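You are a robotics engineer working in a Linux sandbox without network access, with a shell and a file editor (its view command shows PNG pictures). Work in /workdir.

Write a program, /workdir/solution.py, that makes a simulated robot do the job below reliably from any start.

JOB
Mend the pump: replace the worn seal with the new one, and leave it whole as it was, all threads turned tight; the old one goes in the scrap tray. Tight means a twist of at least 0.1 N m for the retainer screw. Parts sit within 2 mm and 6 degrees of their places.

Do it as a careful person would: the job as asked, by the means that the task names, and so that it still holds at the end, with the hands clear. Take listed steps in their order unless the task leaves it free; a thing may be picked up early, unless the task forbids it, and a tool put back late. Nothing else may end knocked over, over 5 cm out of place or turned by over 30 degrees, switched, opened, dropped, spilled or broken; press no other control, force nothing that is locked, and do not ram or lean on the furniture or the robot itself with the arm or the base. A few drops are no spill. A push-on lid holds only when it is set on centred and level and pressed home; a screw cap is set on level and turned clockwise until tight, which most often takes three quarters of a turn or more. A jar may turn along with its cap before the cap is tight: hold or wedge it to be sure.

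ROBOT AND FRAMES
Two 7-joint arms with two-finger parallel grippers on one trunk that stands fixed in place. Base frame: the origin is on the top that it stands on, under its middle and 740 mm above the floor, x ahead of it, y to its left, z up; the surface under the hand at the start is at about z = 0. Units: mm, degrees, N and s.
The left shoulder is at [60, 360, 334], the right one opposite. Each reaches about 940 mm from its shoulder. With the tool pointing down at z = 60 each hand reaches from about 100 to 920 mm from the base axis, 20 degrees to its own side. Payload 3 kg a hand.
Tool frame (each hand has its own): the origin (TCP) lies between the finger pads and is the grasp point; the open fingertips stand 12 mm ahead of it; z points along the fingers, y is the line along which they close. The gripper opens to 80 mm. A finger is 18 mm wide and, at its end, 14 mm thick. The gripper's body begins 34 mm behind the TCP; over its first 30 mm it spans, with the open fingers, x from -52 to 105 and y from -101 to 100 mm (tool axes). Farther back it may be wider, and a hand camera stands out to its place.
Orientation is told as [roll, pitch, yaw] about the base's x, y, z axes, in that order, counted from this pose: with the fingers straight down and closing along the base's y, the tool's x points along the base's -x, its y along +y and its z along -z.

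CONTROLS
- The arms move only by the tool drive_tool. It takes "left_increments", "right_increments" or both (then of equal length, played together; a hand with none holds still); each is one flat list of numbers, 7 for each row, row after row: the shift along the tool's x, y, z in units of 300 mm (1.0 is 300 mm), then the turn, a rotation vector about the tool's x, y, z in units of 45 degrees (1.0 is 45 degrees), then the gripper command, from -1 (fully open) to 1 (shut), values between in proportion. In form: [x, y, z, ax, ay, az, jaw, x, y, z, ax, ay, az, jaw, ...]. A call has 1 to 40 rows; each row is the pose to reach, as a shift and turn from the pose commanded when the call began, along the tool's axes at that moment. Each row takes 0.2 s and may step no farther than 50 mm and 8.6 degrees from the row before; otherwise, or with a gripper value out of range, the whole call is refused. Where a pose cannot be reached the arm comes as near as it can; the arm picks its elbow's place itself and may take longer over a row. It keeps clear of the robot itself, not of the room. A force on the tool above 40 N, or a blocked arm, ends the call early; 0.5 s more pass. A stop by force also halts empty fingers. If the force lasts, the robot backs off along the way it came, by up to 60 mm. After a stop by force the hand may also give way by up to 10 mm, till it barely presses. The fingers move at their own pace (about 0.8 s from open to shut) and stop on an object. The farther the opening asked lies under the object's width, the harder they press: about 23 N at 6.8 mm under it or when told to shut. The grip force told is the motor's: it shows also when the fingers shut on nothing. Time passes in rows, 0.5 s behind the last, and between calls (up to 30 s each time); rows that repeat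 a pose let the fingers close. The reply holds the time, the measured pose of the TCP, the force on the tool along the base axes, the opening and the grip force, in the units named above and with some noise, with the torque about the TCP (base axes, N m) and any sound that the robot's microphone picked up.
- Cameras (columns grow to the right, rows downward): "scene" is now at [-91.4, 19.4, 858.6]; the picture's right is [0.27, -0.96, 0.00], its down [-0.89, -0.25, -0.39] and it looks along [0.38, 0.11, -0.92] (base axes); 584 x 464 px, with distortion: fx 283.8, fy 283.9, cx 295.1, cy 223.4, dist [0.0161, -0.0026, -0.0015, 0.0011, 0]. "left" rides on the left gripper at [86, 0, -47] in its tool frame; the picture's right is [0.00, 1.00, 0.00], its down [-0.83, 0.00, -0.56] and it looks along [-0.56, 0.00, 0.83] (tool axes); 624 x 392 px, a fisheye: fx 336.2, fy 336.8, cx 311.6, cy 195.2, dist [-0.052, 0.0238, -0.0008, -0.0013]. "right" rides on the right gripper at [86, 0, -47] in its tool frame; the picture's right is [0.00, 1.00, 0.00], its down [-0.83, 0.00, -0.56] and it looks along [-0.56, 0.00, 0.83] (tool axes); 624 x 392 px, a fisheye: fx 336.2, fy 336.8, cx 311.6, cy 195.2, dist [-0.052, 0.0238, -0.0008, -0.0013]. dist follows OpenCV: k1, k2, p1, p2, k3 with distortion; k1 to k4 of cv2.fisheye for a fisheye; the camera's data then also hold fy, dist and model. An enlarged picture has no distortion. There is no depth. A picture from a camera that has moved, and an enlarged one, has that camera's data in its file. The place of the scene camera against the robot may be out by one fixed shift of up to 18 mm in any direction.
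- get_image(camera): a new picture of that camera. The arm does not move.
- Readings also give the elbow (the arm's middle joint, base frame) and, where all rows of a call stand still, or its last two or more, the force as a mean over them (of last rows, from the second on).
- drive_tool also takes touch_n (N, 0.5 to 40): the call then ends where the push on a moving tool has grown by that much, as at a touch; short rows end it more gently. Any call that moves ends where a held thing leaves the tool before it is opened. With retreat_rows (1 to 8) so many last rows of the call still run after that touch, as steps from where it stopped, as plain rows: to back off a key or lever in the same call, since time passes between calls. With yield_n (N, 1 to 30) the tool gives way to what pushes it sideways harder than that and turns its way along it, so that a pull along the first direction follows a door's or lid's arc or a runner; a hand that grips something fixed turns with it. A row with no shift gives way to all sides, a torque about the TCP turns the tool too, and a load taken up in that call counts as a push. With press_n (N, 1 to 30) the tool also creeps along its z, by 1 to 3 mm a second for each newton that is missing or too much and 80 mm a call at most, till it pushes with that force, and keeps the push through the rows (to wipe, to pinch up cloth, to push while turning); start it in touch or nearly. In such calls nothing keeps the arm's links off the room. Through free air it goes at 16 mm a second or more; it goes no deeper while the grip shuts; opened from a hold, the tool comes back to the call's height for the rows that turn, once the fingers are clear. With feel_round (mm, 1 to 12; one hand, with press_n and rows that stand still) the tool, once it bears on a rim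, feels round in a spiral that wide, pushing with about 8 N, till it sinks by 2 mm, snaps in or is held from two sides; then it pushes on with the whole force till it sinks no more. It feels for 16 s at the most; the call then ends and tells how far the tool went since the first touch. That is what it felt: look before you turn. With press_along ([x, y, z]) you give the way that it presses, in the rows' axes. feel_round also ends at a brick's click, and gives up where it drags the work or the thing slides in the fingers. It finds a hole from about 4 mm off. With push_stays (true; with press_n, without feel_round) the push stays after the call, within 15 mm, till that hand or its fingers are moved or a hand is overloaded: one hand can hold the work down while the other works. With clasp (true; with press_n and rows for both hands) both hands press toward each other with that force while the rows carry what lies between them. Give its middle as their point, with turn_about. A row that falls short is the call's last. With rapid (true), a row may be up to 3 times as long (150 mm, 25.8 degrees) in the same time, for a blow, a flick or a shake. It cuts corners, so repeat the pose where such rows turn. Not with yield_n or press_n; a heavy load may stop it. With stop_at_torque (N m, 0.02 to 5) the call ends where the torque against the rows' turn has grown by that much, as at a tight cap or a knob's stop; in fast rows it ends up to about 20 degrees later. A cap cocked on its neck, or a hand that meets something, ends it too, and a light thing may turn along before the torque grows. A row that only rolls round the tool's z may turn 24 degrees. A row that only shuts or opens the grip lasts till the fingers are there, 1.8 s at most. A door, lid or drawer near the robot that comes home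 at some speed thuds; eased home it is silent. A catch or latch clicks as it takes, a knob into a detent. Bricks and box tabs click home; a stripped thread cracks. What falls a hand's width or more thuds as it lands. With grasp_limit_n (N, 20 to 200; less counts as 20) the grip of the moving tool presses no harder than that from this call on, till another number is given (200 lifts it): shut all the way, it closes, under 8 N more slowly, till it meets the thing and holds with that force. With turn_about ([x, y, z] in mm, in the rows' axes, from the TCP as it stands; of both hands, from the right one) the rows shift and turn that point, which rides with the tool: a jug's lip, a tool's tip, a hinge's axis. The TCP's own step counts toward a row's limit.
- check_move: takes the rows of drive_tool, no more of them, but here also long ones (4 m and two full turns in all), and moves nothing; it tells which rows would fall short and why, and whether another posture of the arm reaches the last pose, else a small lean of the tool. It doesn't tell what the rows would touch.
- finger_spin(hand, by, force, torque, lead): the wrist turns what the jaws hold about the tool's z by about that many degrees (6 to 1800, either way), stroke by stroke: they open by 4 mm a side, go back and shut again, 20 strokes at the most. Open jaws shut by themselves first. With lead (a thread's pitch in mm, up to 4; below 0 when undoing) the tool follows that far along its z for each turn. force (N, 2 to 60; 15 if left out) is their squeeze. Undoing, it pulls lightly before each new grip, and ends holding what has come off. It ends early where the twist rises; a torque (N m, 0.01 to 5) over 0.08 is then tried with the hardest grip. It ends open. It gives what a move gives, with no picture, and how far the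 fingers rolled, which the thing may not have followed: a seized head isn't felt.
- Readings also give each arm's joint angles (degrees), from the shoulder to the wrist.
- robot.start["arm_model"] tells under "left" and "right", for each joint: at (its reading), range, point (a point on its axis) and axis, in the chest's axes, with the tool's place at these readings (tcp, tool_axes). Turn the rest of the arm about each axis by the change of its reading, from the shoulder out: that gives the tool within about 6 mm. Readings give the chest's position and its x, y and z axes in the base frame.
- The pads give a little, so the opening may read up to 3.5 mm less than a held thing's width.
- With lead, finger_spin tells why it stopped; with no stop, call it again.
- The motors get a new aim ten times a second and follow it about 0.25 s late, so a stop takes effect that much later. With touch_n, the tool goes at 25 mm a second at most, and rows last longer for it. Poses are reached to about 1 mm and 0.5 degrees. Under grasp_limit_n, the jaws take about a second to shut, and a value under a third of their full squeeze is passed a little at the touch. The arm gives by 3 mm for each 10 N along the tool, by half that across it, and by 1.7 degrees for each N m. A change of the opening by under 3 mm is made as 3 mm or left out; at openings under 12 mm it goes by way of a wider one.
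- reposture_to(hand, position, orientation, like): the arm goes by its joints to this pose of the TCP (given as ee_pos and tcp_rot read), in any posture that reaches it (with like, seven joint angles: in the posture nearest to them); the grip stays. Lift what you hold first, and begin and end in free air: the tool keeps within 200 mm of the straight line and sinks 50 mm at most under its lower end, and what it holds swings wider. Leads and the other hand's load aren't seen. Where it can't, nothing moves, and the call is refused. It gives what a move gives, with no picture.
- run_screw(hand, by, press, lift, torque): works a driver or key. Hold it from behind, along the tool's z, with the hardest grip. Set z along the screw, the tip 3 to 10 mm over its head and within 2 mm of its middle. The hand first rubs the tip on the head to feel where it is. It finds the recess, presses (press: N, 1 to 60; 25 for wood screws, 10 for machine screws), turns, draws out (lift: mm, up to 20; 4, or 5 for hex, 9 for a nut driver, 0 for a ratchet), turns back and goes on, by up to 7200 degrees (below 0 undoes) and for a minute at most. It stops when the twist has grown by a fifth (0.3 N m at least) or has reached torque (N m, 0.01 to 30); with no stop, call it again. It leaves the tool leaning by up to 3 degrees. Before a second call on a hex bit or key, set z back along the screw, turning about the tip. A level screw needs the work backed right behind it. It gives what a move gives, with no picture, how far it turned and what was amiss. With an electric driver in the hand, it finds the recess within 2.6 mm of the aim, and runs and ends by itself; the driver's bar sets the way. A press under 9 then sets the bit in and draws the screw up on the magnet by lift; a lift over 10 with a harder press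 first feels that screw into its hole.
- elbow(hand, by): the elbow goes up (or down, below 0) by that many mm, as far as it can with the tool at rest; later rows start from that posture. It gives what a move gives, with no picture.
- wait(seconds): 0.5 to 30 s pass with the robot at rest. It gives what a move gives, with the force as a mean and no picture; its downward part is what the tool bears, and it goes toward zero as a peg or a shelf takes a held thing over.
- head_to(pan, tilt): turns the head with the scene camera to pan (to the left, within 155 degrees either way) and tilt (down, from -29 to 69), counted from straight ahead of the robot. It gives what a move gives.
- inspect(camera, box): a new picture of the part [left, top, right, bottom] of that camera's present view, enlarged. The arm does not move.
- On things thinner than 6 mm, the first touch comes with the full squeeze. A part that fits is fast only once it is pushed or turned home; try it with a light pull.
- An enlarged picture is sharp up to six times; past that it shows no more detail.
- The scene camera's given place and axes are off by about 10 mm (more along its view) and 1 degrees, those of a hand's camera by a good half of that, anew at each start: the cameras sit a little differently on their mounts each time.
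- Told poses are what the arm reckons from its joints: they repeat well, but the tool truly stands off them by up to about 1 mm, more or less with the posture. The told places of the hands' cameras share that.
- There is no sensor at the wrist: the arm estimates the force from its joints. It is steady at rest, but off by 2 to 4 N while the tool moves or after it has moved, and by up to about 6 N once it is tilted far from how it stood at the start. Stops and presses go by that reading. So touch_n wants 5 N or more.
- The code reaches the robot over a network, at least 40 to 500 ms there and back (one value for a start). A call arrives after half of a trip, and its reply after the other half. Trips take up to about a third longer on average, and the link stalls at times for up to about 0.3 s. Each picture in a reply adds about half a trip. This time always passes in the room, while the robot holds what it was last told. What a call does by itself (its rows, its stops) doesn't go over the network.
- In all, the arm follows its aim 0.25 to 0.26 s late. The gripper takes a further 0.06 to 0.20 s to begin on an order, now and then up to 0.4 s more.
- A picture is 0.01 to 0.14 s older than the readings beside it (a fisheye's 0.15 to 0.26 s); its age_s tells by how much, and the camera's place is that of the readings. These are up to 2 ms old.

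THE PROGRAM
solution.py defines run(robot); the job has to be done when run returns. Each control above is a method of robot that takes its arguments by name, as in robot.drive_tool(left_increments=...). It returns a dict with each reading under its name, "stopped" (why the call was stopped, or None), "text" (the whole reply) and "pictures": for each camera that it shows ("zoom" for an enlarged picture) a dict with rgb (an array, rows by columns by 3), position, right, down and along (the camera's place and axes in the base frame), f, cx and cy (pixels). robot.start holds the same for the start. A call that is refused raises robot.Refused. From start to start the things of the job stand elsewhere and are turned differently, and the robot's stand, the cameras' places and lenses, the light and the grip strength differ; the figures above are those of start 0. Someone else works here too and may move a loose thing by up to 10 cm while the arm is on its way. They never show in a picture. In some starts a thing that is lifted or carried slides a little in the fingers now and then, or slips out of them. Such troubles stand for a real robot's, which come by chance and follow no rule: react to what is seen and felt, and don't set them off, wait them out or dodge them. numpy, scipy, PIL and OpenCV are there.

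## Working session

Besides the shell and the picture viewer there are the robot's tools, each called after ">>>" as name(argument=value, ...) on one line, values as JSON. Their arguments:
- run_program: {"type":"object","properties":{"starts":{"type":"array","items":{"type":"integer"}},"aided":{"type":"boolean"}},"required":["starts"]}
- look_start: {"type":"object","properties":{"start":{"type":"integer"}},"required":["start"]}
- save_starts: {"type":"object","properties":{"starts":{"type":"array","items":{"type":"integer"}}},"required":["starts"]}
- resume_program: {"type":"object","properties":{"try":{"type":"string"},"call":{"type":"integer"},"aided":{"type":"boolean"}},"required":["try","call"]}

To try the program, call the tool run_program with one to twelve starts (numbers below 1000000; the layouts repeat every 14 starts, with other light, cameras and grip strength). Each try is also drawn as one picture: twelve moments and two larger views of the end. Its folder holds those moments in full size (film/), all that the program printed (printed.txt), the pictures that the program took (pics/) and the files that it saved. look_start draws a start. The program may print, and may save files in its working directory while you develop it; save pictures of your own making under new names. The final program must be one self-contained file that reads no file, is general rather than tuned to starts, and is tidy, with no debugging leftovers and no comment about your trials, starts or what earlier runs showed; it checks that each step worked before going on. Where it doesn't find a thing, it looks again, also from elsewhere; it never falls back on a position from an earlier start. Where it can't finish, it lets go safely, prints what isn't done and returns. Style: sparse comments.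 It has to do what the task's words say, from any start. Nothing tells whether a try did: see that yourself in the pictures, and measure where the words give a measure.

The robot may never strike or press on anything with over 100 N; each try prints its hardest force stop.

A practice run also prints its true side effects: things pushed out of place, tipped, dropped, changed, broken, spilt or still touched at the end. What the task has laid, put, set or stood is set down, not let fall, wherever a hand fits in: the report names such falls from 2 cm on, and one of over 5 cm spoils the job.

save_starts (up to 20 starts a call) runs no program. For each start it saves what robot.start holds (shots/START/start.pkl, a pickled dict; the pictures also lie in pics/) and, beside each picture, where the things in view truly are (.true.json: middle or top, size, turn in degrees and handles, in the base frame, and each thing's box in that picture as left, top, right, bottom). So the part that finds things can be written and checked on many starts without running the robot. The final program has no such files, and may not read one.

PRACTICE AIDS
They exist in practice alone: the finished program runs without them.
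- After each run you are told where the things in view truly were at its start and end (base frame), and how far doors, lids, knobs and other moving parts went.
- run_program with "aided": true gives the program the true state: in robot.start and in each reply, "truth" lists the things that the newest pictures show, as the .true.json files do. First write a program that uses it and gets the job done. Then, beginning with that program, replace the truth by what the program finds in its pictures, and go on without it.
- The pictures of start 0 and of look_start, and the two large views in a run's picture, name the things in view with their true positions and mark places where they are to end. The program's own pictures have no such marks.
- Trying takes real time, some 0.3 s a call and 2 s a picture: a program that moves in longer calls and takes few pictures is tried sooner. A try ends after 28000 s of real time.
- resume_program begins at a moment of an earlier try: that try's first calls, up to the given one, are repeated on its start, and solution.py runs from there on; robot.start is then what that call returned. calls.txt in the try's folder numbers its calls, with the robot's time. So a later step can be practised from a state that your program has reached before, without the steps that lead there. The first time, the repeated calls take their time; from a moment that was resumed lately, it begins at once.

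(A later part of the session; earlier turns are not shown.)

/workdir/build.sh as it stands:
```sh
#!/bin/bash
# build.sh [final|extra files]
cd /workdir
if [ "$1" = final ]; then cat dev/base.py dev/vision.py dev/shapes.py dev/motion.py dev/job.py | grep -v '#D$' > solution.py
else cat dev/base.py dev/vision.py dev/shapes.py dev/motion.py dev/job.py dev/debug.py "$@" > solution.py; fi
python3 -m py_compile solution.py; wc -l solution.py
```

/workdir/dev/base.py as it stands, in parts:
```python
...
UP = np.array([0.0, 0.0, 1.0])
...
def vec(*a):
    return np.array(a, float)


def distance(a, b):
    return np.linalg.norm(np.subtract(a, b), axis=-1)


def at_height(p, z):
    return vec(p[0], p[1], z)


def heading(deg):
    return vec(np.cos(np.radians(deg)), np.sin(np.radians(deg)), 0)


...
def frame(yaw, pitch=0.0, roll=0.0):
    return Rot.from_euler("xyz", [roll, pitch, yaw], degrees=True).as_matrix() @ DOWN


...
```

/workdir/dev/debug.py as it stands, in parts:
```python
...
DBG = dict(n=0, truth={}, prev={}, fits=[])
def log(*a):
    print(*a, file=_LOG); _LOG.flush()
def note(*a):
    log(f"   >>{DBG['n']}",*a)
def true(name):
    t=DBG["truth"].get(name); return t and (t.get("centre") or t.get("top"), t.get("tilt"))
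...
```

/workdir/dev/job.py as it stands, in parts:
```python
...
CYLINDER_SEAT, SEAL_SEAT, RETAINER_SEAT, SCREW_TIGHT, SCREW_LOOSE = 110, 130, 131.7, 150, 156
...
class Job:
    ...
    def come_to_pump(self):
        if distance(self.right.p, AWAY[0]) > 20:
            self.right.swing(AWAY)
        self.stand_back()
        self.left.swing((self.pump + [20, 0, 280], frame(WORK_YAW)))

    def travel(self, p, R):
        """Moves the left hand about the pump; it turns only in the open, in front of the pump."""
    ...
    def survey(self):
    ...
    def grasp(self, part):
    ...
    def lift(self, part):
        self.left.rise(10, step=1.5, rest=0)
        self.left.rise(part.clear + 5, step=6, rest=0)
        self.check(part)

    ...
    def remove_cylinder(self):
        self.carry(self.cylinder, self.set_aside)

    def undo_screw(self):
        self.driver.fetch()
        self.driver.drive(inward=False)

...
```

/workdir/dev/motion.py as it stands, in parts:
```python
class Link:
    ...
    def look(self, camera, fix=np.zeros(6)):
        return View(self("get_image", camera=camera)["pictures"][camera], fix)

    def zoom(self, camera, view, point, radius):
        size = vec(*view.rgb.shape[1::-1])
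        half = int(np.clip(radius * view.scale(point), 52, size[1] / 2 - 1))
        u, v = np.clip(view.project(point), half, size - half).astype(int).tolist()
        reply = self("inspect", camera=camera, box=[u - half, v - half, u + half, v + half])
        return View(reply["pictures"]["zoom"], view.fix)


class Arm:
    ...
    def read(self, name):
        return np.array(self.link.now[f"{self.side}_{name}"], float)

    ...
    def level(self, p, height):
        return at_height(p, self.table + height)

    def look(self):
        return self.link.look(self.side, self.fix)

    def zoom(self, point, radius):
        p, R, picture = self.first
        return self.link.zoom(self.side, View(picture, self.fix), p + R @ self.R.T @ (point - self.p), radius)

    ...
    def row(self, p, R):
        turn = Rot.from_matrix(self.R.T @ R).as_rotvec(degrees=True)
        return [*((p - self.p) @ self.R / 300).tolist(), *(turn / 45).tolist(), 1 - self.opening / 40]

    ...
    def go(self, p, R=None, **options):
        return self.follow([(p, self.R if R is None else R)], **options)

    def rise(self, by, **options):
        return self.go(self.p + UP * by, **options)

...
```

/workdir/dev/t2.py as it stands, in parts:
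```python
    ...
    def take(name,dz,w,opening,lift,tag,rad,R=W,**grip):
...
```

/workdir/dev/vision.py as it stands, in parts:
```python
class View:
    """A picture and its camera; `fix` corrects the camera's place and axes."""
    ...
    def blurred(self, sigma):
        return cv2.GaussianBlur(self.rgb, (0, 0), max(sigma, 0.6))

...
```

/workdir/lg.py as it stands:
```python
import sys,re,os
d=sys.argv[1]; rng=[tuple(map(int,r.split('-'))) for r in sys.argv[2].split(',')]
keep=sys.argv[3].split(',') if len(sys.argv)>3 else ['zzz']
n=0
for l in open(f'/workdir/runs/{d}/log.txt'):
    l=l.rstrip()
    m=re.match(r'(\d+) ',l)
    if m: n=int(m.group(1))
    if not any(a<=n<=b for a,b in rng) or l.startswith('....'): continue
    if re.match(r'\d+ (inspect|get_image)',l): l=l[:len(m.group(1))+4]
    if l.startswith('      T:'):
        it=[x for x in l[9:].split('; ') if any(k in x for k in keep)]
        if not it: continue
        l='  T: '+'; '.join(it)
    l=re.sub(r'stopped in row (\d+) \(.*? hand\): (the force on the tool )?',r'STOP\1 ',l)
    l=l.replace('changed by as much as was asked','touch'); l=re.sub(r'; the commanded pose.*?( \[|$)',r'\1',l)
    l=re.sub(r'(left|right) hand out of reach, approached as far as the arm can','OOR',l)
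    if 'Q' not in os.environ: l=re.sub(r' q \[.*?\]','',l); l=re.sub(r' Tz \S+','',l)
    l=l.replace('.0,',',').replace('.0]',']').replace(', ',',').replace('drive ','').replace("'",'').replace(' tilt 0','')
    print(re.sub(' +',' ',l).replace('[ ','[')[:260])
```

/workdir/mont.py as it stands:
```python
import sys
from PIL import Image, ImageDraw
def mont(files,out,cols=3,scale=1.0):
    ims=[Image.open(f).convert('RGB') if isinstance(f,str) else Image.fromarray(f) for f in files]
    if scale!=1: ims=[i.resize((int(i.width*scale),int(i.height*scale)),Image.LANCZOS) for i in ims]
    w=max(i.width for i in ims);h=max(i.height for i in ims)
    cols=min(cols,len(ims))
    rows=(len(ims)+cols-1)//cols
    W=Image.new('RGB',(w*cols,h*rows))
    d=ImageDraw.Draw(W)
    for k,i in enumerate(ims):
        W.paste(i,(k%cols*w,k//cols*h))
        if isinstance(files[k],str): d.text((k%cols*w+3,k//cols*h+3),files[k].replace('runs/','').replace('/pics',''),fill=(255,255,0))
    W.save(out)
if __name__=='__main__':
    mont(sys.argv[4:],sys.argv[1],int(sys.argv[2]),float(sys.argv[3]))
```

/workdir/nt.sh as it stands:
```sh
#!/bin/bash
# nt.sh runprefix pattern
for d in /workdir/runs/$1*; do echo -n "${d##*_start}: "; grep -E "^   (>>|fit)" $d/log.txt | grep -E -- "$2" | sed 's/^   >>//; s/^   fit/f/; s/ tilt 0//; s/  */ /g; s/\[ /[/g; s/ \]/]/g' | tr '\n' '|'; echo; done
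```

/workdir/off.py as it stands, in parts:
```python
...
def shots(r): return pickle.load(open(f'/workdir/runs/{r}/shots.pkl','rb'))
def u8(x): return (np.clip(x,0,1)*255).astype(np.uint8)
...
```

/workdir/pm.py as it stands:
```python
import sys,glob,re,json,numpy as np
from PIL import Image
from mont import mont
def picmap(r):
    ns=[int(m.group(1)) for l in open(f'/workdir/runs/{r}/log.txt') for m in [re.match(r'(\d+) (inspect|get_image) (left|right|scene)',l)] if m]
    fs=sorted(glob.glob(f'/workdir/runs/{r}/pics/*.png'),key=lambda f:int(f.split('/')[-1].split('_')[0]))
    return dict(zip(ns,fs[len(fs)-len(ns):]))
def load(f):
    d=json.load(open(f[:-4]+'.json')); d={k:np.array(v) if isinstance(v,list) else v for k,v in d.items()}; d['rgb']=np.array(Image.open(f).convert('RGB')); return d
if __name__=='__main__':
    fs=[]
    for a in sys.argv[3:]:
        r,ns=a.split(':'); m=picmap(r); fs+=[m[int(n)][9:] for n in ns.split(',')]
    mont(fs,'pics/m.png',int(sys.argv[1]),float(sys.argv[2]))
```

View /workdir/pics/m.png

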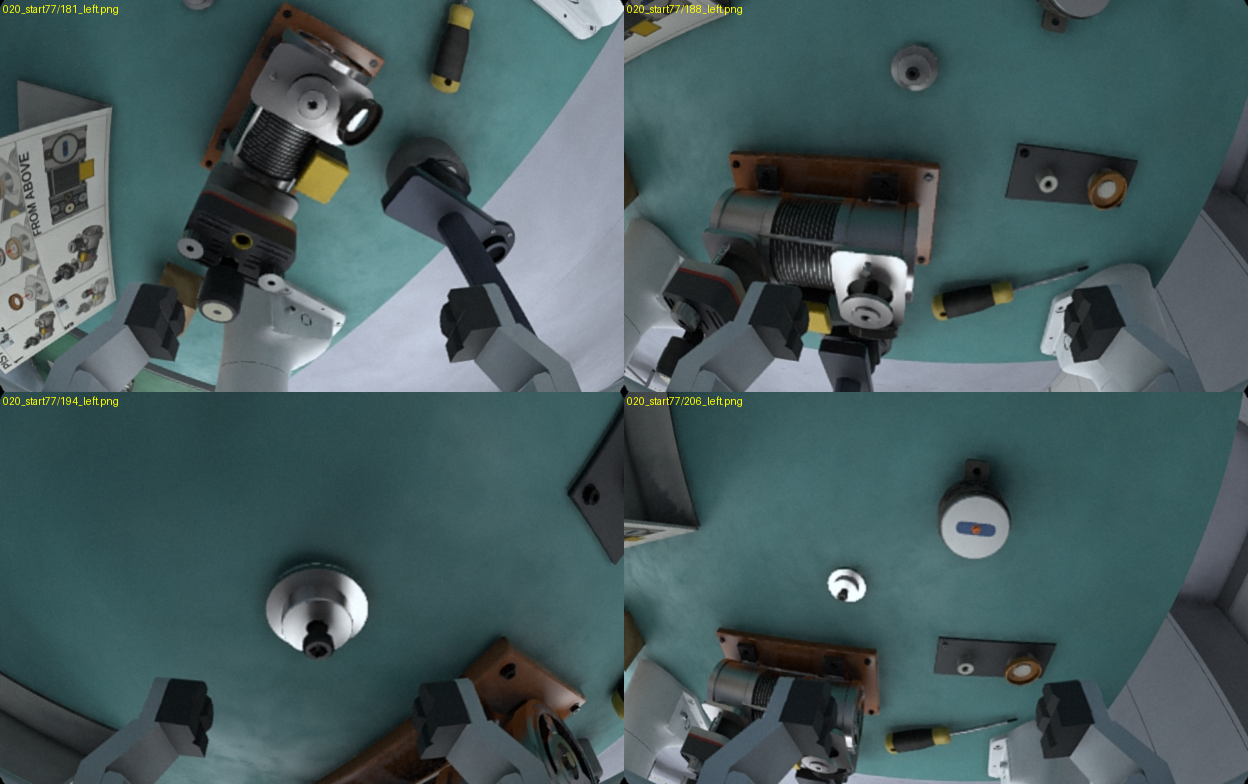

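```bash
cd /workdir && cp -r dev dev_v1 && cat > dev/exp1.py <<'E'


SHOTS=[]
def keep(tag,name,view):
    SHOTS.append(dict(n=DBG["n"],tag=tag,name=name,pic=view.picture,fix=view.fix,truth=dict(DBG["truth"])))
TN={"cylinder":"finned cylinder","retainer":"seal retainer","worn seal":"worn seal","new seal":"new seal"}
def overview(job,tag,name=None):
    arm=job.left; arm.opening=80
    for st,R in (([90,-60,350],frame(180,25)),([20,-30,330],frame(120,30))):
        job.travel(job.pump+st,R); keep(tag,name,arm.look())
def portraits(job,name):
    arm=job.left; c=vec(*true(name)[0])
    for d in ([50,-60],[50,40]):
        p=at_height(c,max(c[2]+130,230))+[*d,0]
        try: arm.go(p,frame(180))
        except Trouble as e: note("short",e)
        keep("pair",name,arm.zoom(c,60))
def run(robot):
    rng=np.random.default_rng(int(abs(robot.start["left_ee_pos"][0]*10)))
    job=Job(robot); arm=job.left
    def drop(part,p,way,v):
        R=arm.R; d=heading(way)*v/5
        job.travel(p-3*d,R)
        rows=[]
        for k in range(7):
            if k==2: arm.opening=80
            rows+=arm.row(p+(k-2)*d,R)
        job.link("drive_tool",left_increments=rows); job.holding=None
        arm.rise(max(240-arm.p[2],20)); arm.look()
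        t=true(TN[part.name]); note("DROP",part.name,(p-job.pump).round(),v,"->",(vec(*t[0])-at_height(p,0)).round(),t[1], true("retainer screw") if part is job.retainer else "")
        return t
    def series(part,spot,take=None):
        conds=[(160,50),(160,200),(160,100),(None,50),(None,100)]
        for k,(h,v) in enumerate(conds):
            if k==0 and take: take()
            else: job.grasp(part); job.lift(part)
            way=rng.uniform(-90,0)
            p=job.pump+[*spot,h+part.hold] if h else job.pump+heading(way)*rng.uniform(20,60)+UP*(190 if part is job.cylinder else 170)
            c,tilt=drop(part,p,way+180*rng.integers(2),v)
            part.p=arm.level(c,0)
            apart=part is job.retainer and distance(true("retainer screw")[0],c)>9
            if tilt>5 or c[2]>part.height/2+3 or not h or apart:
                overview(job,"after",part.name); portraits(job,TN[part.name])
                if apart: portraits(job,"retainer screw")
                return c
    try:
        job.survey(); overview(job,"ref")
        job.remove_cylinder(); job.undo_screw(); job.come_to_pump()
        job.retainer.p=arm.level(job.pump,RETAINER_SEAT); job.new.p=arm.level(true("new seal")[0],16)
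        for a in ((job.retainer,(150,-30),job.free_retainer),(job.new,(150,-120)),(job.cylinder,(250,-130))):
            try: series(*a)
            except Trouble as e: note("DROP trouble",e); arm.opening=80; arm.rise(100)
    except Exception: log(traceback.format_exc()); print(traceback.format_exc()[-300:])
    pickle.dump(SHOTS,open("shots.pkl","wb"))
E
./build.sh dev/exp1.py
```

```text
1174 solution.py
```

>>> run_program(starts=[0,1,3,4,5,6], aided=true)

```text
start 0: the program ran to its end; ended at 474 s after 257 calls; force stops 0; side effects: rs block power is still touched; rs cylinder was dropped, not set down; picture: runs/021_start0/film.png
truly, at the start (base frame, mm): new seal middle [250.0, -260.0, 20.0], turned -90.0 degrees; finned cylinder middle [190.0, -40.0, 134.0], turned -90.0 degrees; cup seal leaflet middle [483.0, 404.0, 133.0], turned -93.0 degrees; electric cross screwdriver middle [211.0, 390.0, 159.0], turned -90.0 degrees
truly, at the end (base frame, mm): new seal middle [371.0, -76.0, 4.0], turned -60.0 degrees; seal retainer middle [268.0, -63.0, 12.0], turned -94.0 degrees; finned cylinder middle [442.0, -51.0, 29.0], turned 86.0 degrees; worn seal middle [190.0, -40.0, 134.0], turned -90.0 degrees; scrap tray top [250.0, 600.0, 4.0], turned -180.0 degrees; electric cross screwdriver middle [476.0, -423.0, 360.0], turned 125.0 degrees; way bar (green end pushed in: it drives in; red: o middle [467.0, -428.0, 310.0], slid to -5.0 (shut -5.0, open 5.0); electric cross screwdriver shaft middle [466.0, -429.0, 257.0], turned to 6330.7 degrees (shut 0.0, open 360.0); returned twin pump middle [181.0, 20.0, 120.0], turned -90.0 degrees; cup seal leaflet middle [483.0, 404.0, 133.0], turned -93.0 degrees; cross screwdriver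 middle [159.0, -224.0, 15.0], turned -97.0 degrees
truly, parts that move: way bar (green end pushed in: it drives in; red: o slides from -5 (shut) to 5 (open) mm: -5 at the start, -5 to -5 on the way, -5 at the end; electric cross screwdriver shaft turns from 0 (shut) to 360 (open) degrees: -0 at the start, -0 to 6330.7 on the way, 6330.7 at the end

start 1: the program ran to its end; ended at 399 s after 246 calls; force stops 0; side effects: rs block power is still touched; rs cylinder was dropped, not set down; picture: runs/021_start1/film.png
truly, at the start (base frame, mm): new seal middle [250.0, -260.0, 20.0], turned -90.0 degrees; finned cylinder middle [190.0, -40.0, 134.0], turned -90.0 degrees; scrap tray top [250.0, 600.0, 4.0], turned -180.0 degrees; cup seal leaflet middle [497.0, 444.0, 133.0], turned -79.0 degrees; electric cross screwdriver middle [211.0, 390.0, 159.0], turned -90.0 degrees
truly, at the end (base frame, mm): new seal middle [324.0, -158.0, 4.0], turned -94.0 degrees; seal retainer middle [206.0, -141.0, 8.0], turned 47.0 degrees; finned cylinder middle [394.0, 50.0, 24.0], turned 130.0 degrees; retainer screw middle [221.0, -166.0, 7.0], turned -148.0 degrees; worn seal middle [190.0, -40.0, 134.0], turned -91.0 degrees; scrap tray top [250.0, 600.0, 4.0], turned -180.0 degrees; electric cross screwdriver middle [476.0, -423.0, 361.0], turned 125.0 degrees; way bar (green end pushed in: it drives in; red: o middle [467.0, -429.0, 311.0], slid to -5.0 (shut -5.0, open 5.0); electric cross screwdriver shaft middle [466.0, -430.0, 258.0], turned to 5961.5 degrees (shut 0.0, open 360.0); returned twin pump middle [182.0, 20.0, 120.0], turned -90.0 degrees; cup seal leaflet middle [497.0, 444.0, 133.0], turned -79.0 degrees; tool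 block middle [210.0, 390.0, 35.0], turned -90.0 degrees
truly, parts that move: way bar (green end pushed in: it drives in; red: o slides from -5 (shut) to 5 (open) mm: -5 at the start, -5 to -5 on the way, -5 at the end; electric cross screwdriver shaft turns from 0 (shut) to 360 (open) degrees: -0 at the start, -0 to 5961.5 on the way, 5961.5 at the end

start 3: the program ran to its end; ended at 337 s after 203 calls; force stops 0; side effects: rs block power is still touched; picture: runs/021_start3/film.png
truly, at the start (base frame, mm): new seal middle [250.0, -260.0, 20.0], turned -90.0 degrees; finned cylinder middle [190.0, -40.0, 134.0], turned -90.0 degrees; scrap tray top [250.0, 600.0, 4.0], turned -180.0 degrees; cup seal leaflet middle [492.0, 430.0, 133.0], turned -96.0 degrees; electric cross screwdriver middle [211.0, 390.0, 159.0], turned -90.0 degrees; way bar (green end pushed in: it drives in; red: o middle [216.0, 390.0, 108.0], slid to -5.0 (shut -5.0, open 5.0)
truly, at the end (base frame, mm): new seal middle [340.0, -160.0, 4.0], turned -131.0 degrees; seal retainer middle [342.0, -76.0, 8.0], turned -90.0 degrees; finned cylinder middle [401.0, -158.0, 28.0], turned -92.0 degrees; retainer screw middle [309.0, -53.0, 4.0], turned 61.0 degrees; worn seal middle [189.0, -40.0, 134.0], turned -91.0 degrees; scrap tray top [250.0, 600.0, 4.0], turned -180.0 degrees; electric cross screwdriver middle [477.0, -421.0, 360.0], turned 125.0 degrees; way bar (green end pushed in: it drives in; red: o middle [469.0, -426.0, 310.0], slid to -5.0 (shut -5.0, open 5.0); electric cross screwdriver shaft middle [469.0, -426.0, 257.0], turned to 5208.8 degrees (shut 0.0, open 360.0); returned twin pump middle [181.0, 20.0, 120.0], turned -90.0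 degrees; cross screwdriver middle [180.0, -251.0, 15.0], turned -89.0 degrees
truly, parts that move: way bar (green end pushed in: it drives in; red: o slides from -5 (shut) to 5 (open) mm: -5 at the start, -5 to -5 on the way, -5 at the end; electric cross screwdriver shaft turns from 0 (shut) to 360 (open) degrees: -0 at the start, -0 to 5208.8 on the way, 5208.8 at the end

start 4: the program ran to its end; ended at 442 s after 268 calls; force stops 0; side effects: rs block power is still touched; rs cylinder was dropped, not set down; picture: runs/021_start4/film.png
truly, at the start (base frame, mm): new seal middle [250.0, -260.0, 20.0], turned -90.0 degrees; finned cylinder middle [190.0, -40.0, 134.0], turned -90.0 degrees; scrap tray top [250.0, 600.0, 4.0], turned -180.0 degrees; cup seal leaflet middle [514.0, 377.0, 133.0], turned -100.0 degrees; electric cross screwdriver middle [211.0, 390.0, 159.0], turned -90.0 degrees; way bar (green end pushed in: it drives in; red: o middle [216.0, 390.0, 108.0], slid to -5.0 (shut -5.0, open 5.0); electric cross screwdriver shaft middle [210.0, 390.0, 55.0], turned to -0.0 degrees (shut 0.0, open 360.0); tool block middle [210.0, 390.0, 35.0], turned -90.0 degrees
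truly, at the end (base frame, mm): new seal middle [205.0, -114.0, 17.0], turned 91.0 degrees; seal retainer middle [202.0, -100.0, 15.0], turned -93.0 degrees; finned cylinder middle [458.0, -154.0, 24.0], turned 125.0 degrees; worn seal middle [189.0, -40.0, 134.0], turned -90.0 degrees; scrap tray top [250.0, 600.0, 4.0], turned -180.0 degrees; electric cross screwdriver middle [476.0, -423.0, 362.0], turned 125.0 degrees; way bar (green end pushed in: it drives in; red: o middle [468.0, -428.0, 312.0], slid to -5.0 (shut -5.0, open 5.0); electric cross screwdriver shaft middle [467.0, -428.0, 259.0], turned to 5248.7 degrees (shut 0.0, open 360.0); returned twin pump middle [181.0, 20.0, 120.0], turned -90.0 degrees; cross screwdriver middle [150.0, -240.0, 15.0], turned -97.0 degrees
truly, parts that move: way bar (green end pushed in: it drives in; red: o slides from -5 (shut) to 5 (open) mm: -5 at the start, -5 to -5 on the way, -5 at the end; electric cross screwdriver shaft turns from 0 (shut) to 360 (open) degrees: -0 at the start, -0 to 5248.7 on the way, 5248.7 at the end

start 5: the program ran to its end; ended at 411 s after 230 calls; force stops 0; side effects: rs block power is still touched; picture: runs/021_start5/film.png
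truly, at the start (base frame, mm): new seal middle [250.0, -260.0, 20.0], turned -90.0 degrees; finned cylinder middle [190.0, -40.0, 134.0], turned -90.0 degrees; scrap tray top [250.0, 600.0, 4.0], turned -180.0 degrees; cup seal leaflet middle [574.0, 384.0, 133.0], turned -91.0 degrees; electric cross screwdriver middle [211.0, 390.0, 159.0], turned -90.0 degrees; way bar (green end pushed in: it drives in; red: o middle [216.0, 390.0, 108.0], slid to -5.0 (shut -5.0, open 5.0); electric cross screwdriver shaft middle [210.0, 390.0, 55.0], turned to -0.0 degrees (shut 0.0, open 360.0)
truly, at the end (base frame, mm): new seal middle [198.0, -52.0, 142.0], turned -91.0 degrees; seal retainer middle [290.0, -41.0, 14.0], turned -103.0 degrees; finned cylinder middle [440.0, -209.0, 29.0], turned -1.0 degrees; worn seal middle [190.0, -40.0, 134.0], turned -90.0 degrees; scrap tray top [250.0, 600.0, 4.0], turned -180.0 degrees; electric cross screwdriver middle [478.0, -422.0, 362.0], turned 125.0 degrees; way bar (green end pushed in: it drives in; red: o middle [470.0, -428.0, 312.0], slid to -5.0 (shut -5.0, open 5.0); electric cross screwdriver shaft middle [469.0, -429.0, 259.0], turned to 6057.2 degrees (shut 0.0, open 360.0); returned twin pump middle [181.0, 20.0, 120.0], turned -90.0 degrees
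truly, parts that move: way bar (green end pushed in: it drives in; red: o slides from -5 (shut) to 5 (open) mm: -5 at the start, -5 to -5 on the way, -5 at the end; electric cross screwdriver shaft turns from 0 (shut) to 360 (open) degrees: -0 at the start, -0 to 6057.2 on the way, 6057.2 at the end

start 6: the program ran to its end; ended at 498 s after 261 calls; force stops 0; side effects: rs block power is still touched; picture: runs/021_start6/film.png
truly, at the start (base frame, mm): new seal middle [250.0, -260.0, 20.0], turned -90.0 degrees; finned cylinder middle [190.0, -40.0, 134.0], turned -90.0 degrees; scrap tray top [250.0, 600.0, 4.0], turned -180.0 degrees; cup seal leaflet middle [478.0, 365.0, 133.0], turned -103.0 degrees; electric cross screwdriver middle [211.0, 390.0, 159.0], turned -90.0 degrees; way bar (green end pushed in: it drives in; red: o middle [216.0, 390.0, 108.0], slid to -5.0 (shut -5.0, open 5.0); tool block middle [210.0, 390.0, 35.0], turned -90.0 degrees
truly, at the end (base frame, mm): new seal middle [278.0, -196.0, 14.0], turned 100.0 degrees; seal retainer middle [221.0, -65.0, 118.0], turned -90.0 degrees; finned cylinder middle [415.0, -253.0, 24.0], turned -9.0 degrees; retainer screw middle [221.0, -66.0, 123.0], turned -148.0 degrees; worn seal middle [190.0, -40.0, 134.0], turned -89.0 degrees; scrap tray top [250.0, 600.0, 4.0], turned -180.0 degrees; electric cross screwdriver middle [476.0, -422.0, 363.0], turned 125.0 degrees; way bar (green end pushed in: it drives in; red: o middle [468.0, -428.0, 314.0], slid to -5.0 (shut -5.0, open 5.0); electric cross screwdriver shaft middle [467.0, -429.0, 260.0], turned to 5720.1 degrees (shut 0.0, open 360.0); cross screwdriver middle [133.0, -209.0, 15.0], turned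 -101.0 degrees; returned twin pump middle [182.0, 20.0, 120.0], turned -90.0 degrees
truly, parts that move: way bar (green end pushed in: it drives in; red: o slides from -5 (shut) to 5 (open) mm: -5 at the start, -5 to -5 on the way, -5 at the end; electric cross screwdriver shaft turns from 0 (shut) to 360 (open) degrees: -0 at the start, -0 to 5720.1 on the way, 5720.1 at the end
```

```bash
cd /workdir && ./nt.sh 021 'DROP|short' | tr '|' '\n' | cut -c1-150; cat >> off.py <<'E'
def SV(s): return View(s['pic'],s['fix'])
E
python3 - <<'E'
exec(open('off.py').read())
ims=[]
for k in (0,1,3,4,5,6):
    S=[s for s in shots(f'021_start{k}') if s['tag']=='pair']
    ims+=[cv2.resize(u8(np.sqrt(SV(s).rgb)),(220,220),interpolation=cv2.INTER_AREA) for s in S[::2]]
print(len(ims),S[0]['pic']['rgb'].shape)
mont(ims,'pics/m.png',7)
E
```

```text
0: 103 DROP retainer [150. -30. 181.] 50 -> [4. -1. 8.] 0 ([346.0, -71.0, 13.0], 9)
114 DROP retainer [150. -30. 181.] 200 -> [-18. 6. 8.] 0 ([323.0, -64.0, 13.0], 5)
125 DROP retainer [150. -30. 181.] 100 -> [7. -3. 8.] 0 ([348.0, -74.0, 13.0], 4)
136 DROP retainer [48. -17. 170.] 50 -> [37. -12. 12.] 153 ([275.0, -69.0, 14.0], 153)
158 DROP new seal [150. -120. 173.] 50 -> [-3. 3. 4.] 0 
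170 DROP new seal [150. -120. 173.] 200 -> [13. -1. 4.] 0 
181 DROP new seal [150. -120. 173.] 100 -> [-2. -0. 4.] 0 
192 DROP new seal [33. -4. 170.] 50 -> [116. -27. 4.] 0 
214 DROP cylinder [250. -130. 191.] 50 -> [-3. 2. 24.] 0 
225 DROP cylinder [250. -130. 191.] 200 -> [4. -7. 24.] 0 
236 DROP cylinder [250. -130. 191.] 100 -> [-3. 3. 24.] 0 
247 DROP cylinder [55. -11. 190.] 50 -> [196. -0. 29.] 90 

1: 101 DROP retainer [150. -30. 181.] 50 -> [3. -3. 8.] 0 ([343.0, -72.0, 13.0], 0)
112 DROP retainer [150. -30. 181.] 200 -> [4. -5. 8.] 0 ([343.0, -74.0, 13.0], 0)
123 DROP retainer [150. -30. 181.] 100 -> [-3. 3. 8.] 0 ([337.0, -66.0, 13.0], 5)
134 DROP retainer [21. -45. 170.] 50 -> [-5. -57. 8.] 177 ([221.0, -166.0, 7.0], 97)
160 DROP new seal [150. -120. 173.] 50 -> [2. -2. 4.] 0 
172 DROP new seal [150. -120. 173.] 200 -> [3. -6. 4.] 0 
183 DROP new seal [150. -120. 173.] 100 -> [12. -7. 4.] 0 
191 DROP trouble stopped in row 7 (left hand): the held thing left the tool; the commanded pose is now the measured one
203 DROP cylinder [250. -130. 191.] 50 -> [2. 1. 24.] 0 
214 DROP cylinder [250. -130. 191.] 200 -> [-10. 5. 24.] 0 
225 DROP cylinder [250. -130. 191.] 100 -> [5. 1. 24.] 0 
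236 DROP cylinder [30. -4. 190.] 50 -> [174. 93. 24.] 180 

3: 111 DROP retainer [150. -30. 181.] 50 -> [1. 1. 8.] 0 ([340.0, -69.0, 13.0], 0)
122 DROP retainer [150. -30. 181.] 200 -> [-2. 6. 8.] 0 ([337.0, -63.0, 13.0], 0)
133 DROP retainer [150. -30. 181.] 100 -> [3. -6. 8.] 0 ([309.0, -53.0, 4.0], 82)
159 DROP new seal [150. -120. 173.] 50 -> [-2. 1. 4.] 0 
171 DROP new seal [150. -120. 173.] 200 -> [51. -2. 20.] 61 
193 DROP cylinder [250. -130. 191.] 50 -> [-38. 12. 28.] 6 

4: 114 DROP retainer [150. -30. 181.] 50 -> [1. -4. 8.] 0 ([340.0, -74.0, 13.0], 0)
125 DROP retainer [150. -30. 181.] 200 -> [4. -3. 8.] 0 ([341.0, -73.0, 13.0], 10)
136 DROP retainer [150. -30. 181.] 100 -> [4. -5. 8.] 0 ([343.0, -75.0, 13.0], 0)
147 DROP retainer [11. -48. 170.] 50 -> [3. -12. 15.] 28 ([202.0, -100.0, 14.0], 28)
169 DROP new seal [150. -120. 173.] 50 -> [-3. 2. 4.] 0 
181 DROP new seal [150. -120. 173.] 200 -> [-0. -1. 4.] 0 
192 DROP new seal [150. -120. 173.] 100 -> [-2. 8. 4.] 0 
203 DROP new seal [15. -44. 170.] 50 -> [2. -30. 17.] 140 
225 DROP cylinder [250. -130. 191.] 50 -> [-1. 1. 24.] 0 
236 DROP cylinder [250. -130. 191.] 200 -> [-2. 3. 24.] 0 
247 DROP cylinder [250. -130. 191.] 100 -> [-1. 1. 24.] 0 
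258 DROP cylinder [59. -5. 190.] 50 -> [210. -109. 24.] 180 

5: 105 DROP retainer [150. -30. 181.] 50 -> [4. -3. 8.] 0 ([344.0, -73.0, 13.0], 0)
116 DROP retainer [150. -30. 181.] 200 -> [5. -9. 8.] 0 ([345.0, -79.0, 13.0], 0)
127 DROP retainer [150. -30. 181.] 100 -> [-3. 6. 8.] 0 ([337.0, -66.0, 13.0], 9)
138 DROP retainer [52. -0. 170.] 50 -> [48. 1. 14.] 125 ([282.0, -39.0, 10.0], 115)
164 DROP new seal [150. -120. 173.] 50 -> [-1. 5. 4.] 0 
176 DROP new seal [150. -120. 173.] 200 -> [4. 0. 4.] 0 
187 DROP new seal [150. -120. 173.] 100 -> [-2. 4. 4.] 0 
198 DROP new seal [12. -18. 170.] 50 -> [-4. 7. 142.] 0 
220 DROP cylinder [250. -130. 191.] 50 -> [-0. -38. 29.] 90 

6: 124 DROP retainer [150. -30. 181.] 50 -> [1. -8. 8.] 0 ([342.0, -77.0, 13.0], 0)
135 DROP retainer [150. -30. 181.] 200 -> [-43. 6. 8.] 0 ([299.0, -64.0, 13.0], 0)
146 DROP retainer [150. -30. 181.] 100 -> [4. -5. 8.] 0 ([345.0, -74.0, 13.0], 0)
157 DROP retainer [24. -21. 170.] 50 -> [6. -5. 118.] 0 ([221.0, -66.0, 123.0], 0)
179 DROP new seal [150. -120. 173.] 50 -> [-1. -2. 4.] 0 
191 DROP new seal [150. -120. 173.] 200 -> [-0. 1. 4.] 0 
202 DROP new seal [150. -120. 173.] 100 -> [-1. -9. 4.] 0 
213 DROP new seal [7. -27. 170.] 50 -> [80. -130. 14.] 29 
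240 DROP cylinder [250. -130. 191.] 50 -> [-0. 2. 24.] 0 
251 DROP cylinder [250. -130. 191.] 200 -> [-26. -84. 24.] 180 
258 short the left arm falls short

20 (624, 624, 3)
```

View /workdir/pics/m.png

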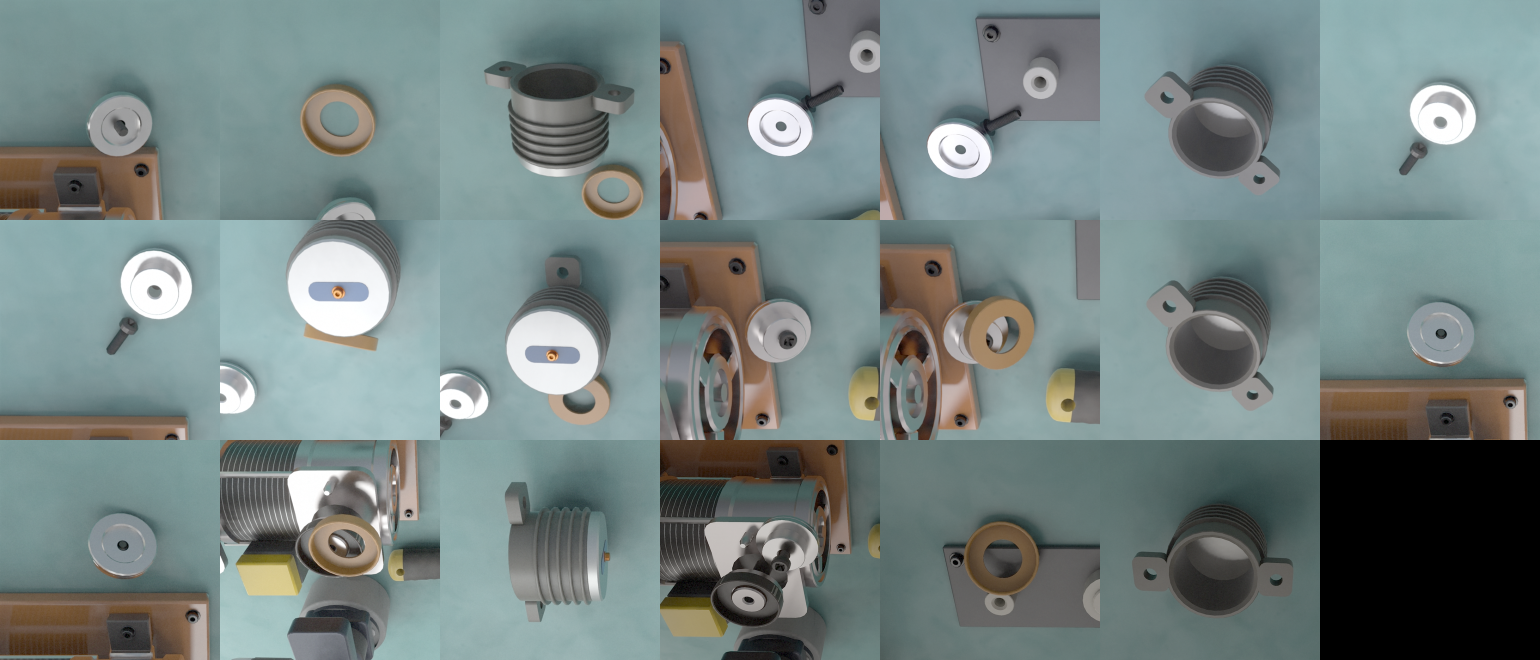

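```bash
cd /workdir && python3 - <<'E'
exec(open('off.py').read())
def change(a,b):
    A,B=[np.sqrt(v.blurred(1.0)) for v in (a,b)]
    B=B*np.median(A/(B+1e-3),axis=(0,1))
    k=np.ones((5,5))
    d=np.maximum(np.maximum(B-cv2.dilate(A,k),cv2.erode(A,k)-B),0).max(-1)
    return d
ims=[]
for k in (1,4):
    S=[s for s in shots(f'021_start{k}') if s['tag']!='pair']
    for j in (0,1):
        a,b=SV(S[j]),SV(S[2+j]); print(a.eye,b.eye,a.axes[2],np.degrees(Rot.from_matrix(a.axes@b.axes.T).magnitude()))
        ims+=[u8(b.rgb),u8(np.dstack([change(a,b)*10]*3))]
mont(ims,'pics/m.png',2,0.85)
E
```

```text
[333.9 -97.6 423.4] [334.2 -98.3 423. ] [-0.2  0.  -1. ] 0.16309603769581155
[ 234.  -109.3  406.6] [ 235.1 -109.7  406.4] [-0.   0.1 -1. ] 0.13709475721170947
[333.7 -99.4 426.9] [332.2 -99.4 426.5] [-0.2  0.  -1. ] 0.3398356348533368
[ 233.8 -113.1  411.7] [ 234.1 -111.3  411. ] [-0.   0.1 -1. ] 0.4900338844659398
```

View /workdir/pics/m.png

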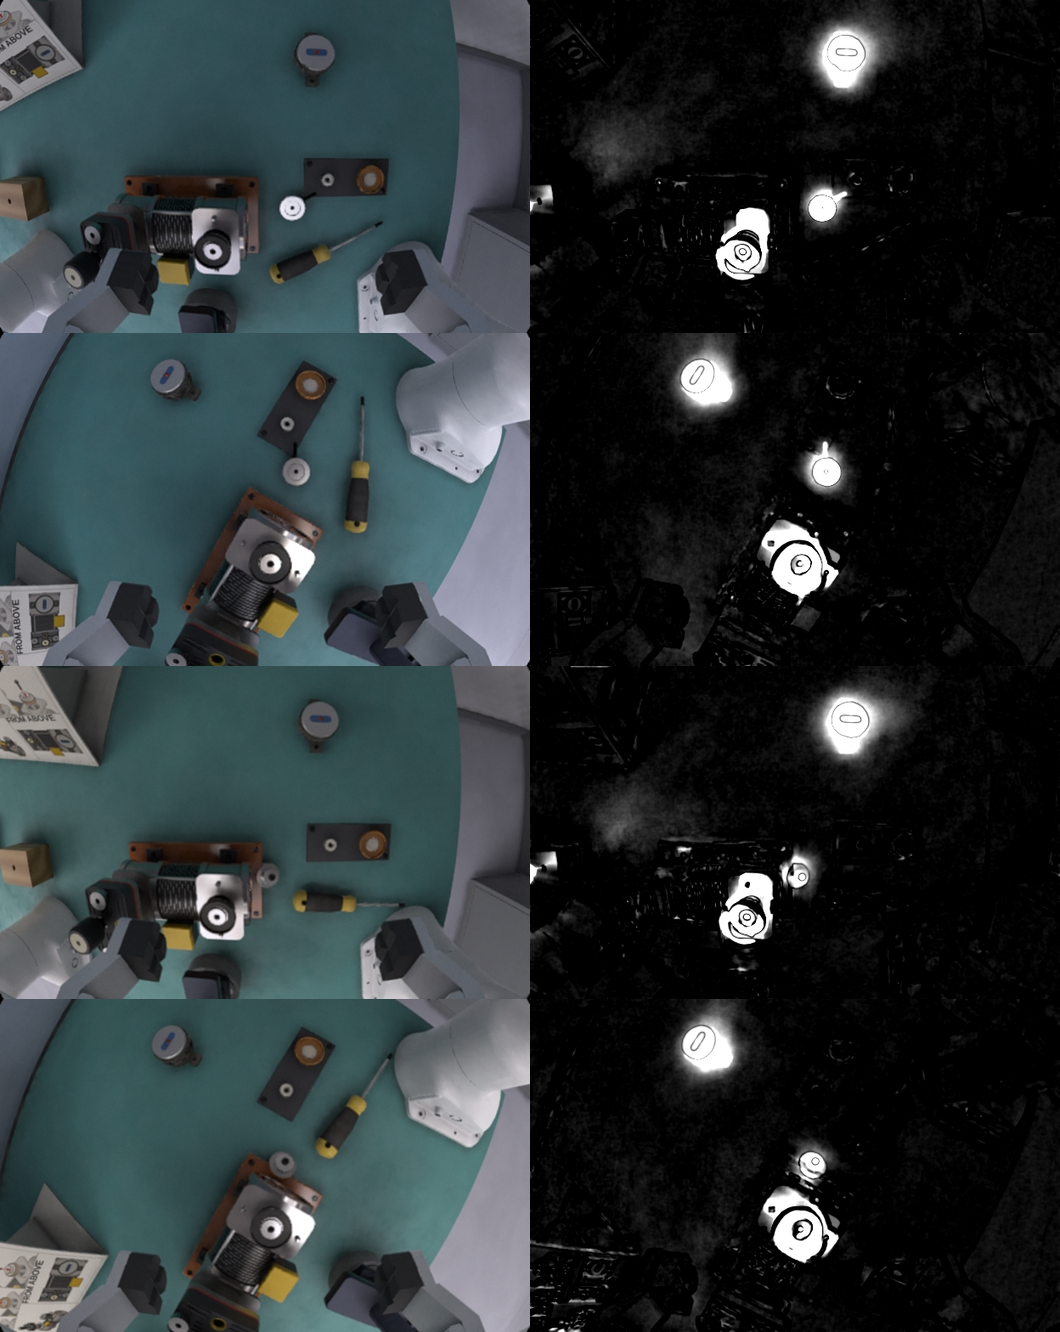

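```bash
cd /workdir && cat > slides.py <<'E'
import re,glob,sys,numpy as np
exec(open('/workdir/dev/base.py').read())
for f in sorted(sum([glob.glob(f'runs/{a}*/log.txt') for a in sys.argv[1:]],[])):
    rel={}; out=[]; cur=None
    for l in open(f):
        m=re.match(r'(\d+) \w+ ([lr]) \S+ (\[.*?\]) (\[.*?\]).* g (\S+) (\S+) ',l)
        if m:
            n,h,p,e,g,gf=int(m[1]),m[2],np.array(eval(m[3])),eval(m[4]),float(m[5]),float(m[6]); cur=(h,p,frame(*e[::-1]),gf,l)
            if gf<2: rel={k:v for k,v in rel.items() if k[0]!=h}
        elif re.match(r'\d+ ',l): cur=None
        if l.startswith('      T:') and cur and cur[3]>2:
            for it in l[9:].strip().split('; '):
                m=re.match(r'(.*?) \((\[.*?\]), (\S+), (\S+)\)',it)
                if not m or 'screw' in m[1][-6:]: continue
                d=(np.array(eval(m[2]))-cur[1])@cur[2]
                if np.linalg.norm(d[:2])>12 or abs(d[2])>(50 if 'elec' in m[1] else 18): continue
                k=(cur[0],m[1])
                if k in rel and np.linalg.norm(d-rel[k])>2.0: out.append(f'{n} {m[1]} {(d-rel[k]).round(1)} t{m[4]}'+('*' if 'touch_n' in cur[4] or 'press_n' in cur[4] else ''))
                rel[k]=d
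    if out: print(f[5:-8],out[:5])
E
python3 slides.py 01 02
```

```text
016_start17 ['124 worn seal [-0.7  0.   6. ] t10']
016_start25 ['149 new seal [-1.1  0.3 -1.8] t0*']
016_start26 ['82 seal retainer [-0.4  0.1  2.4] t0']
017_start101 ['81 worn seal [-0.8 -0.5  5. ] t1']
017_start39 ['15 finned cylinde [ 2.5 -0.6 10.9] t0']
019_start101 ['127 worn seal [-0.5  0.2  3.8] t0', '191 seal retainer [-1.   0.8 -1.6] t0*']
020_start11 ['117 worn seal [0.3 0.1 4.6] t10']
020_start12 ['184 electric cross [-1.5  0.1  1.7] t2']
020_start2 ['216 electric cross [ 2.   0.5 -0.2] t1', '272 finned cylinde [-2.4 -0.2 -1.8] t10*']
020_start3 ['142 new seal [-0.9 -0.5 -4. ] t0*']
021_start1 ['180 new seal [-0.3  0.8  3.3] t1']
```

```bash
cd /workdir && python3 lg.py 017_start39 11-18 finned; python3 lg.py 020_start11 114-119 worn;  python3 lg.py 016_start26 80-84 retainer;  python3 lg.py 020_start12 182-186 electric; python3 lg.py 020_start3 138-146 new; python3 lg.py 021_start1 178-191 new
```

```text
11 l 18.9 [190.5,-90.1,140.7] [-0.2,0.1,120.1] F [0.9,-1.4,1.2] g 56.9 23.0 {grasp_limit_n: 200}
12 l 20.9 [190.4,-89.7,150.8] [-0.2,0.1,120.1] F [2.1,-0.2,-1.6] g 56.9 23.0
 T: finned cylinde ([190,-89,144],-90,0)
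13 l 23.3 [190.7,-89.8,196.1] [-0.2,0.1,120.1] F [0.8,-0.5,-1.5] g 56.9 23.0
 T: finned cylinde ([190,-90,190],-90,0)
14 ins
 T: finned cylinde ([190,-90,189],-90,0)
15 l 26.8 [429,-220.9,41] [0.1,0,119.9] F [3.7,0.7,1.1] g 56.6 22.4
 T: finned cylinde ([430,-223,24],-87,0)
16 l 27.9 [428.3,-221.2,41.1] [0.1,0,119.9] F [0.4,0.6,1.5] g 56.6 22.8 {touch_n: 5} STOP3 touch
17 l 29.0 [428.3,-221.2,41.1] [0.1,0,119.9] F [0.9,-0.2,0.5] g 79.6 0.0
18 l 31.0 [429.1,-220.8,90.8] [0.1,0,119.9] F [1.6,-0.7,-1.3] g 79.6 0.1
114 l 205.3 [188.1,-90.1,164] [0.1,0,120.3] F [1.4,0.8,-1.2] g 42.0 12.5
 T: worn seal ([188,-90,156],-91,0)
115 l 206.9 [188.8,-90.8,309.4] [0.1,0,120.2] F [1,-0.2,0.1] g 42.0 11.9
 T: worn seal ([189,-90,301],-91,0)
116 l 212.1 [409.6,190.4,320] [0,0,-79.9] F [0.5,-1.2,0.4] g 42.0 10.9
 T: worn seal ([410,190,312],67,0)
117 l 215.8 [264.2,604.3,319.5] [-7.7,6.4,-0.2] F [1.5,-0.3,0.1] g 41.7 8.7
 T: worn seal ([263,603,307],147,10)
118 repos l 217.6 [264.7,603.9,319.6] [-7.7,6.4,-0.2] F [0.3,-0.2,2] g 41.7 8.4
 T: worn seal ([264,602,307],147,10)
119 l 218.6 [265,605.3,319.5] [-7.6,6.4,-0.2] F [0.7,-0.2,1.4] g 41.7 8.3
 T: worn seal ([264,604,307],147,10)
80 l 152.6 [140.8,-90.1,159.8] [-0.2,0,120.1] F [1.2,1.6,-1.8] g 25.3 22.1 {rapid: True}
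 T: seal retainer ([141,-90,147],-90,0); retainer screw ([140,-90,145],-31,0)
81 l 156.4 [140,-89.9,158.8] [-0.2,-0.1,120.1] F [0.6,-0.5,-1.1] g 25.3 22.0
 T: seal retainer ([140,-90,146],-90,0); retainer screw ([140,-90,144],-31,0)
82 l 158.9 [140.4,-90,159.2] [0.5,0.3,120.1] F [1.8,-0.2,-0.9] g 25.1 21.3
 T: seal retainer ([140,-90,144],-89,0); retainer screw ([140,-90,143],-31,0)
84 l 165.7 [140.5,-91,158.6] [-0.2,0,119.7] F [0.2,-0.3,1.2] g 25.1 21.0 {rapid: True}
 T: seal retainer ([140,-91,144],-90,1)
182 l 335.2 [393.6,-5.7,439.8] [0.4,-88.2,-105.3] F [-0.6,-2.3,-1.7] g 80.0 0.0
 T: electric cross ([388,-9,493],75,2)
183 l 336.9 [415,98.5,442.3] [-6.7,-87.8,-98.1] F [-0.4,-2,-0.9] g 80.0 0.1
184 r 338.5 [389.7,-110,532] [0.1,-6,-15] F [-2.5,1.1,-4] g 42.0 28.6
 T: electric cross ([388,-109,492],75,2)
185 l 343.2 [443.1,182.4,463.4] [-0.1,-0.4,-25.2] F [1.5,-2.6,-1.4] g 80.0 0.1
186 repos l 345.0 [443.3,182.7,463.5] [-0.2,-0.3,-25.2] F [-0.1,-1.1,-1.2] g 80.0 0.2
138 ins
 fit138 SEAL 6 [191.3 -41.7 155.4] [1.1 -1.2 0. ] yaw 0.4 score 0.58
 fit138 SEAL 6 [190.8 -40.9 154.5] [0.6 -0.4 -0.8] yaw 0.4 score 0.73
139 l 243.9 [189.8,-40.3,158.2] [0.1,0.3,120.4] F [0.6,1.3,0.2] g 42.1 11.3
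 T: new seal ([190,-39,147],-155,0)
140 l 244.9 [189.3,-39.7,152.1] [-0.4,-0.2,120.4] F [0.2,1.1,0] g 42.1 11.1
 T: new seal ([189,-38,141],-155,0)
141 l 247.0 [189.4,-40.1,146.5] [0.1,0.3,120.4] F [-0.1,0.2,1.1] g 42.1 11.1 {touch_n: 6} STOP7 touch
 T: new seal ([190,-39,136],-155,6)
142 l 255.4 [190.5,-41.2,140.5] [0.1,-0.1,120.7] F [-0.1,-0.6,0.7] g 41.9 10.5 {press_n: 10,feel_round: 3} STOP10 it sank and bears again,or is held from two sides [the left tool went since the first touch: [1.1,-1.2,-6]]
 T: new seal ([191,-39,134],-160,0)
 >>142 install new seal 2.4 -3.6 [1.2 -1.5]
143 l 256.4 [190.5,-41.1,140.4] [0.1,-0.1,120.7] F [0.1,0,0] g 61.0 0.0 {grasp_limit_n: 200}
144 l 258.2 [191,-41.1,188.7] [0.1,-0.1,120.7] F [1.2,0.4,1.1] g 61.0 0.1
145 ins
 fit145 SEAL 2 [190.3 -41.2 130.3] [0.2 -0. 0. ] yaw 0.4 score 0.7
 >>145 confirm new seal [0.2 -0. 130.3]
146 l 261.0 [339.3,-61.8,66] [0.1,0.1,120] F [0.9,0.8,0.3] g 44.0 0.1
178 l 292.0 [342,-164.7,24.3] [-0.3,-0.1,120.2] F [-0.5,0.9,2.2] g 42.0 5.7
 T: new seal ([343,-165,15],-94,1)
179 l 293.0 [342.1,-164.6,35.4] [-0.3,0,120.2] F [-0.3,-0.6,0.4] g 42.0 5.9
 T: new seal ([343,-164,26],-94,1)
180 l 295.3 [392,-190.5,172.7] [-0.3,-0.1,120.2] F [-0.1,-0.1,0.4] g 41.8 5.7
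 T: new seal ([392,-190,160],-94,1)
181 l 297.3 [272.2,-117.6,172.6] [-0.4,0.2,120.1] F [-0.1,2.1,0.3] g 80.0 0.0 [heard: thud]
 T: new seal ([352,-166,4],-94,0)
182 l 298.7 [272.3,-117.5,240.4] [-0.3,0,120.2] F [-0.4,0.4,0.6] g 80.0 0.0
183 get
 >>183 DROP new seal [150. -120. 173.] 100 -> [12. -7. 4.] 0
184 l 301.1 [352,-166.6,58.7] [-0.2,0.2,119.7] F [-0.8,-0.1,1.3] g 60.9 0.0
185 ins
 fit185 SEAL 2 [351.8 -166.2 1. ] [-0.2 -0.2 0. ] yaw 0.0 score 0.76
186 l 302.2 [352.1,-167.3,49.6] [0.3,0.2,120.2] F [-0.6,0.6,0.9] g 60.9 0.2
187 l 304.8 [351.2,-164.9,13.9] [-0.1,-0.4,119.9] F [-0.6,0.2,0.5] g 60.9 0.1 {touch_n: 12}
188 l 306.2 [351,-164.9,13.9] [0,-0.4,119.9] F [-1,-0.2,1.1] g 42.0 8.5 {grasp_limit_n: 200}
189 l 308.1 [351.4,-165.1,23.6] [0,-0.4,119.9] F [0.9,0.7,1.4] g 42.0 8.7
 T: new seal ([353,-166,14],-94,0)
190 l 309.1 [351.5,-164.9,34.5] [0,-0.4,119.9] F [0.3,0.8,0.3] g 42.0 8.6
 T: new seal ([352,-166,25],-94,0)
191 l 310.8 [290.4,-135.6,200.1] [-0.2,-0.1,119.9] F [-1.8,-0.4,-0.3] g 38.9 0.1 STOP7 the held thing left the tool [heard: thud]
 T: new seal ([324,-158,4],-94,0)
 >>191 DROP trouble STOP7 the held thing left the tool
```

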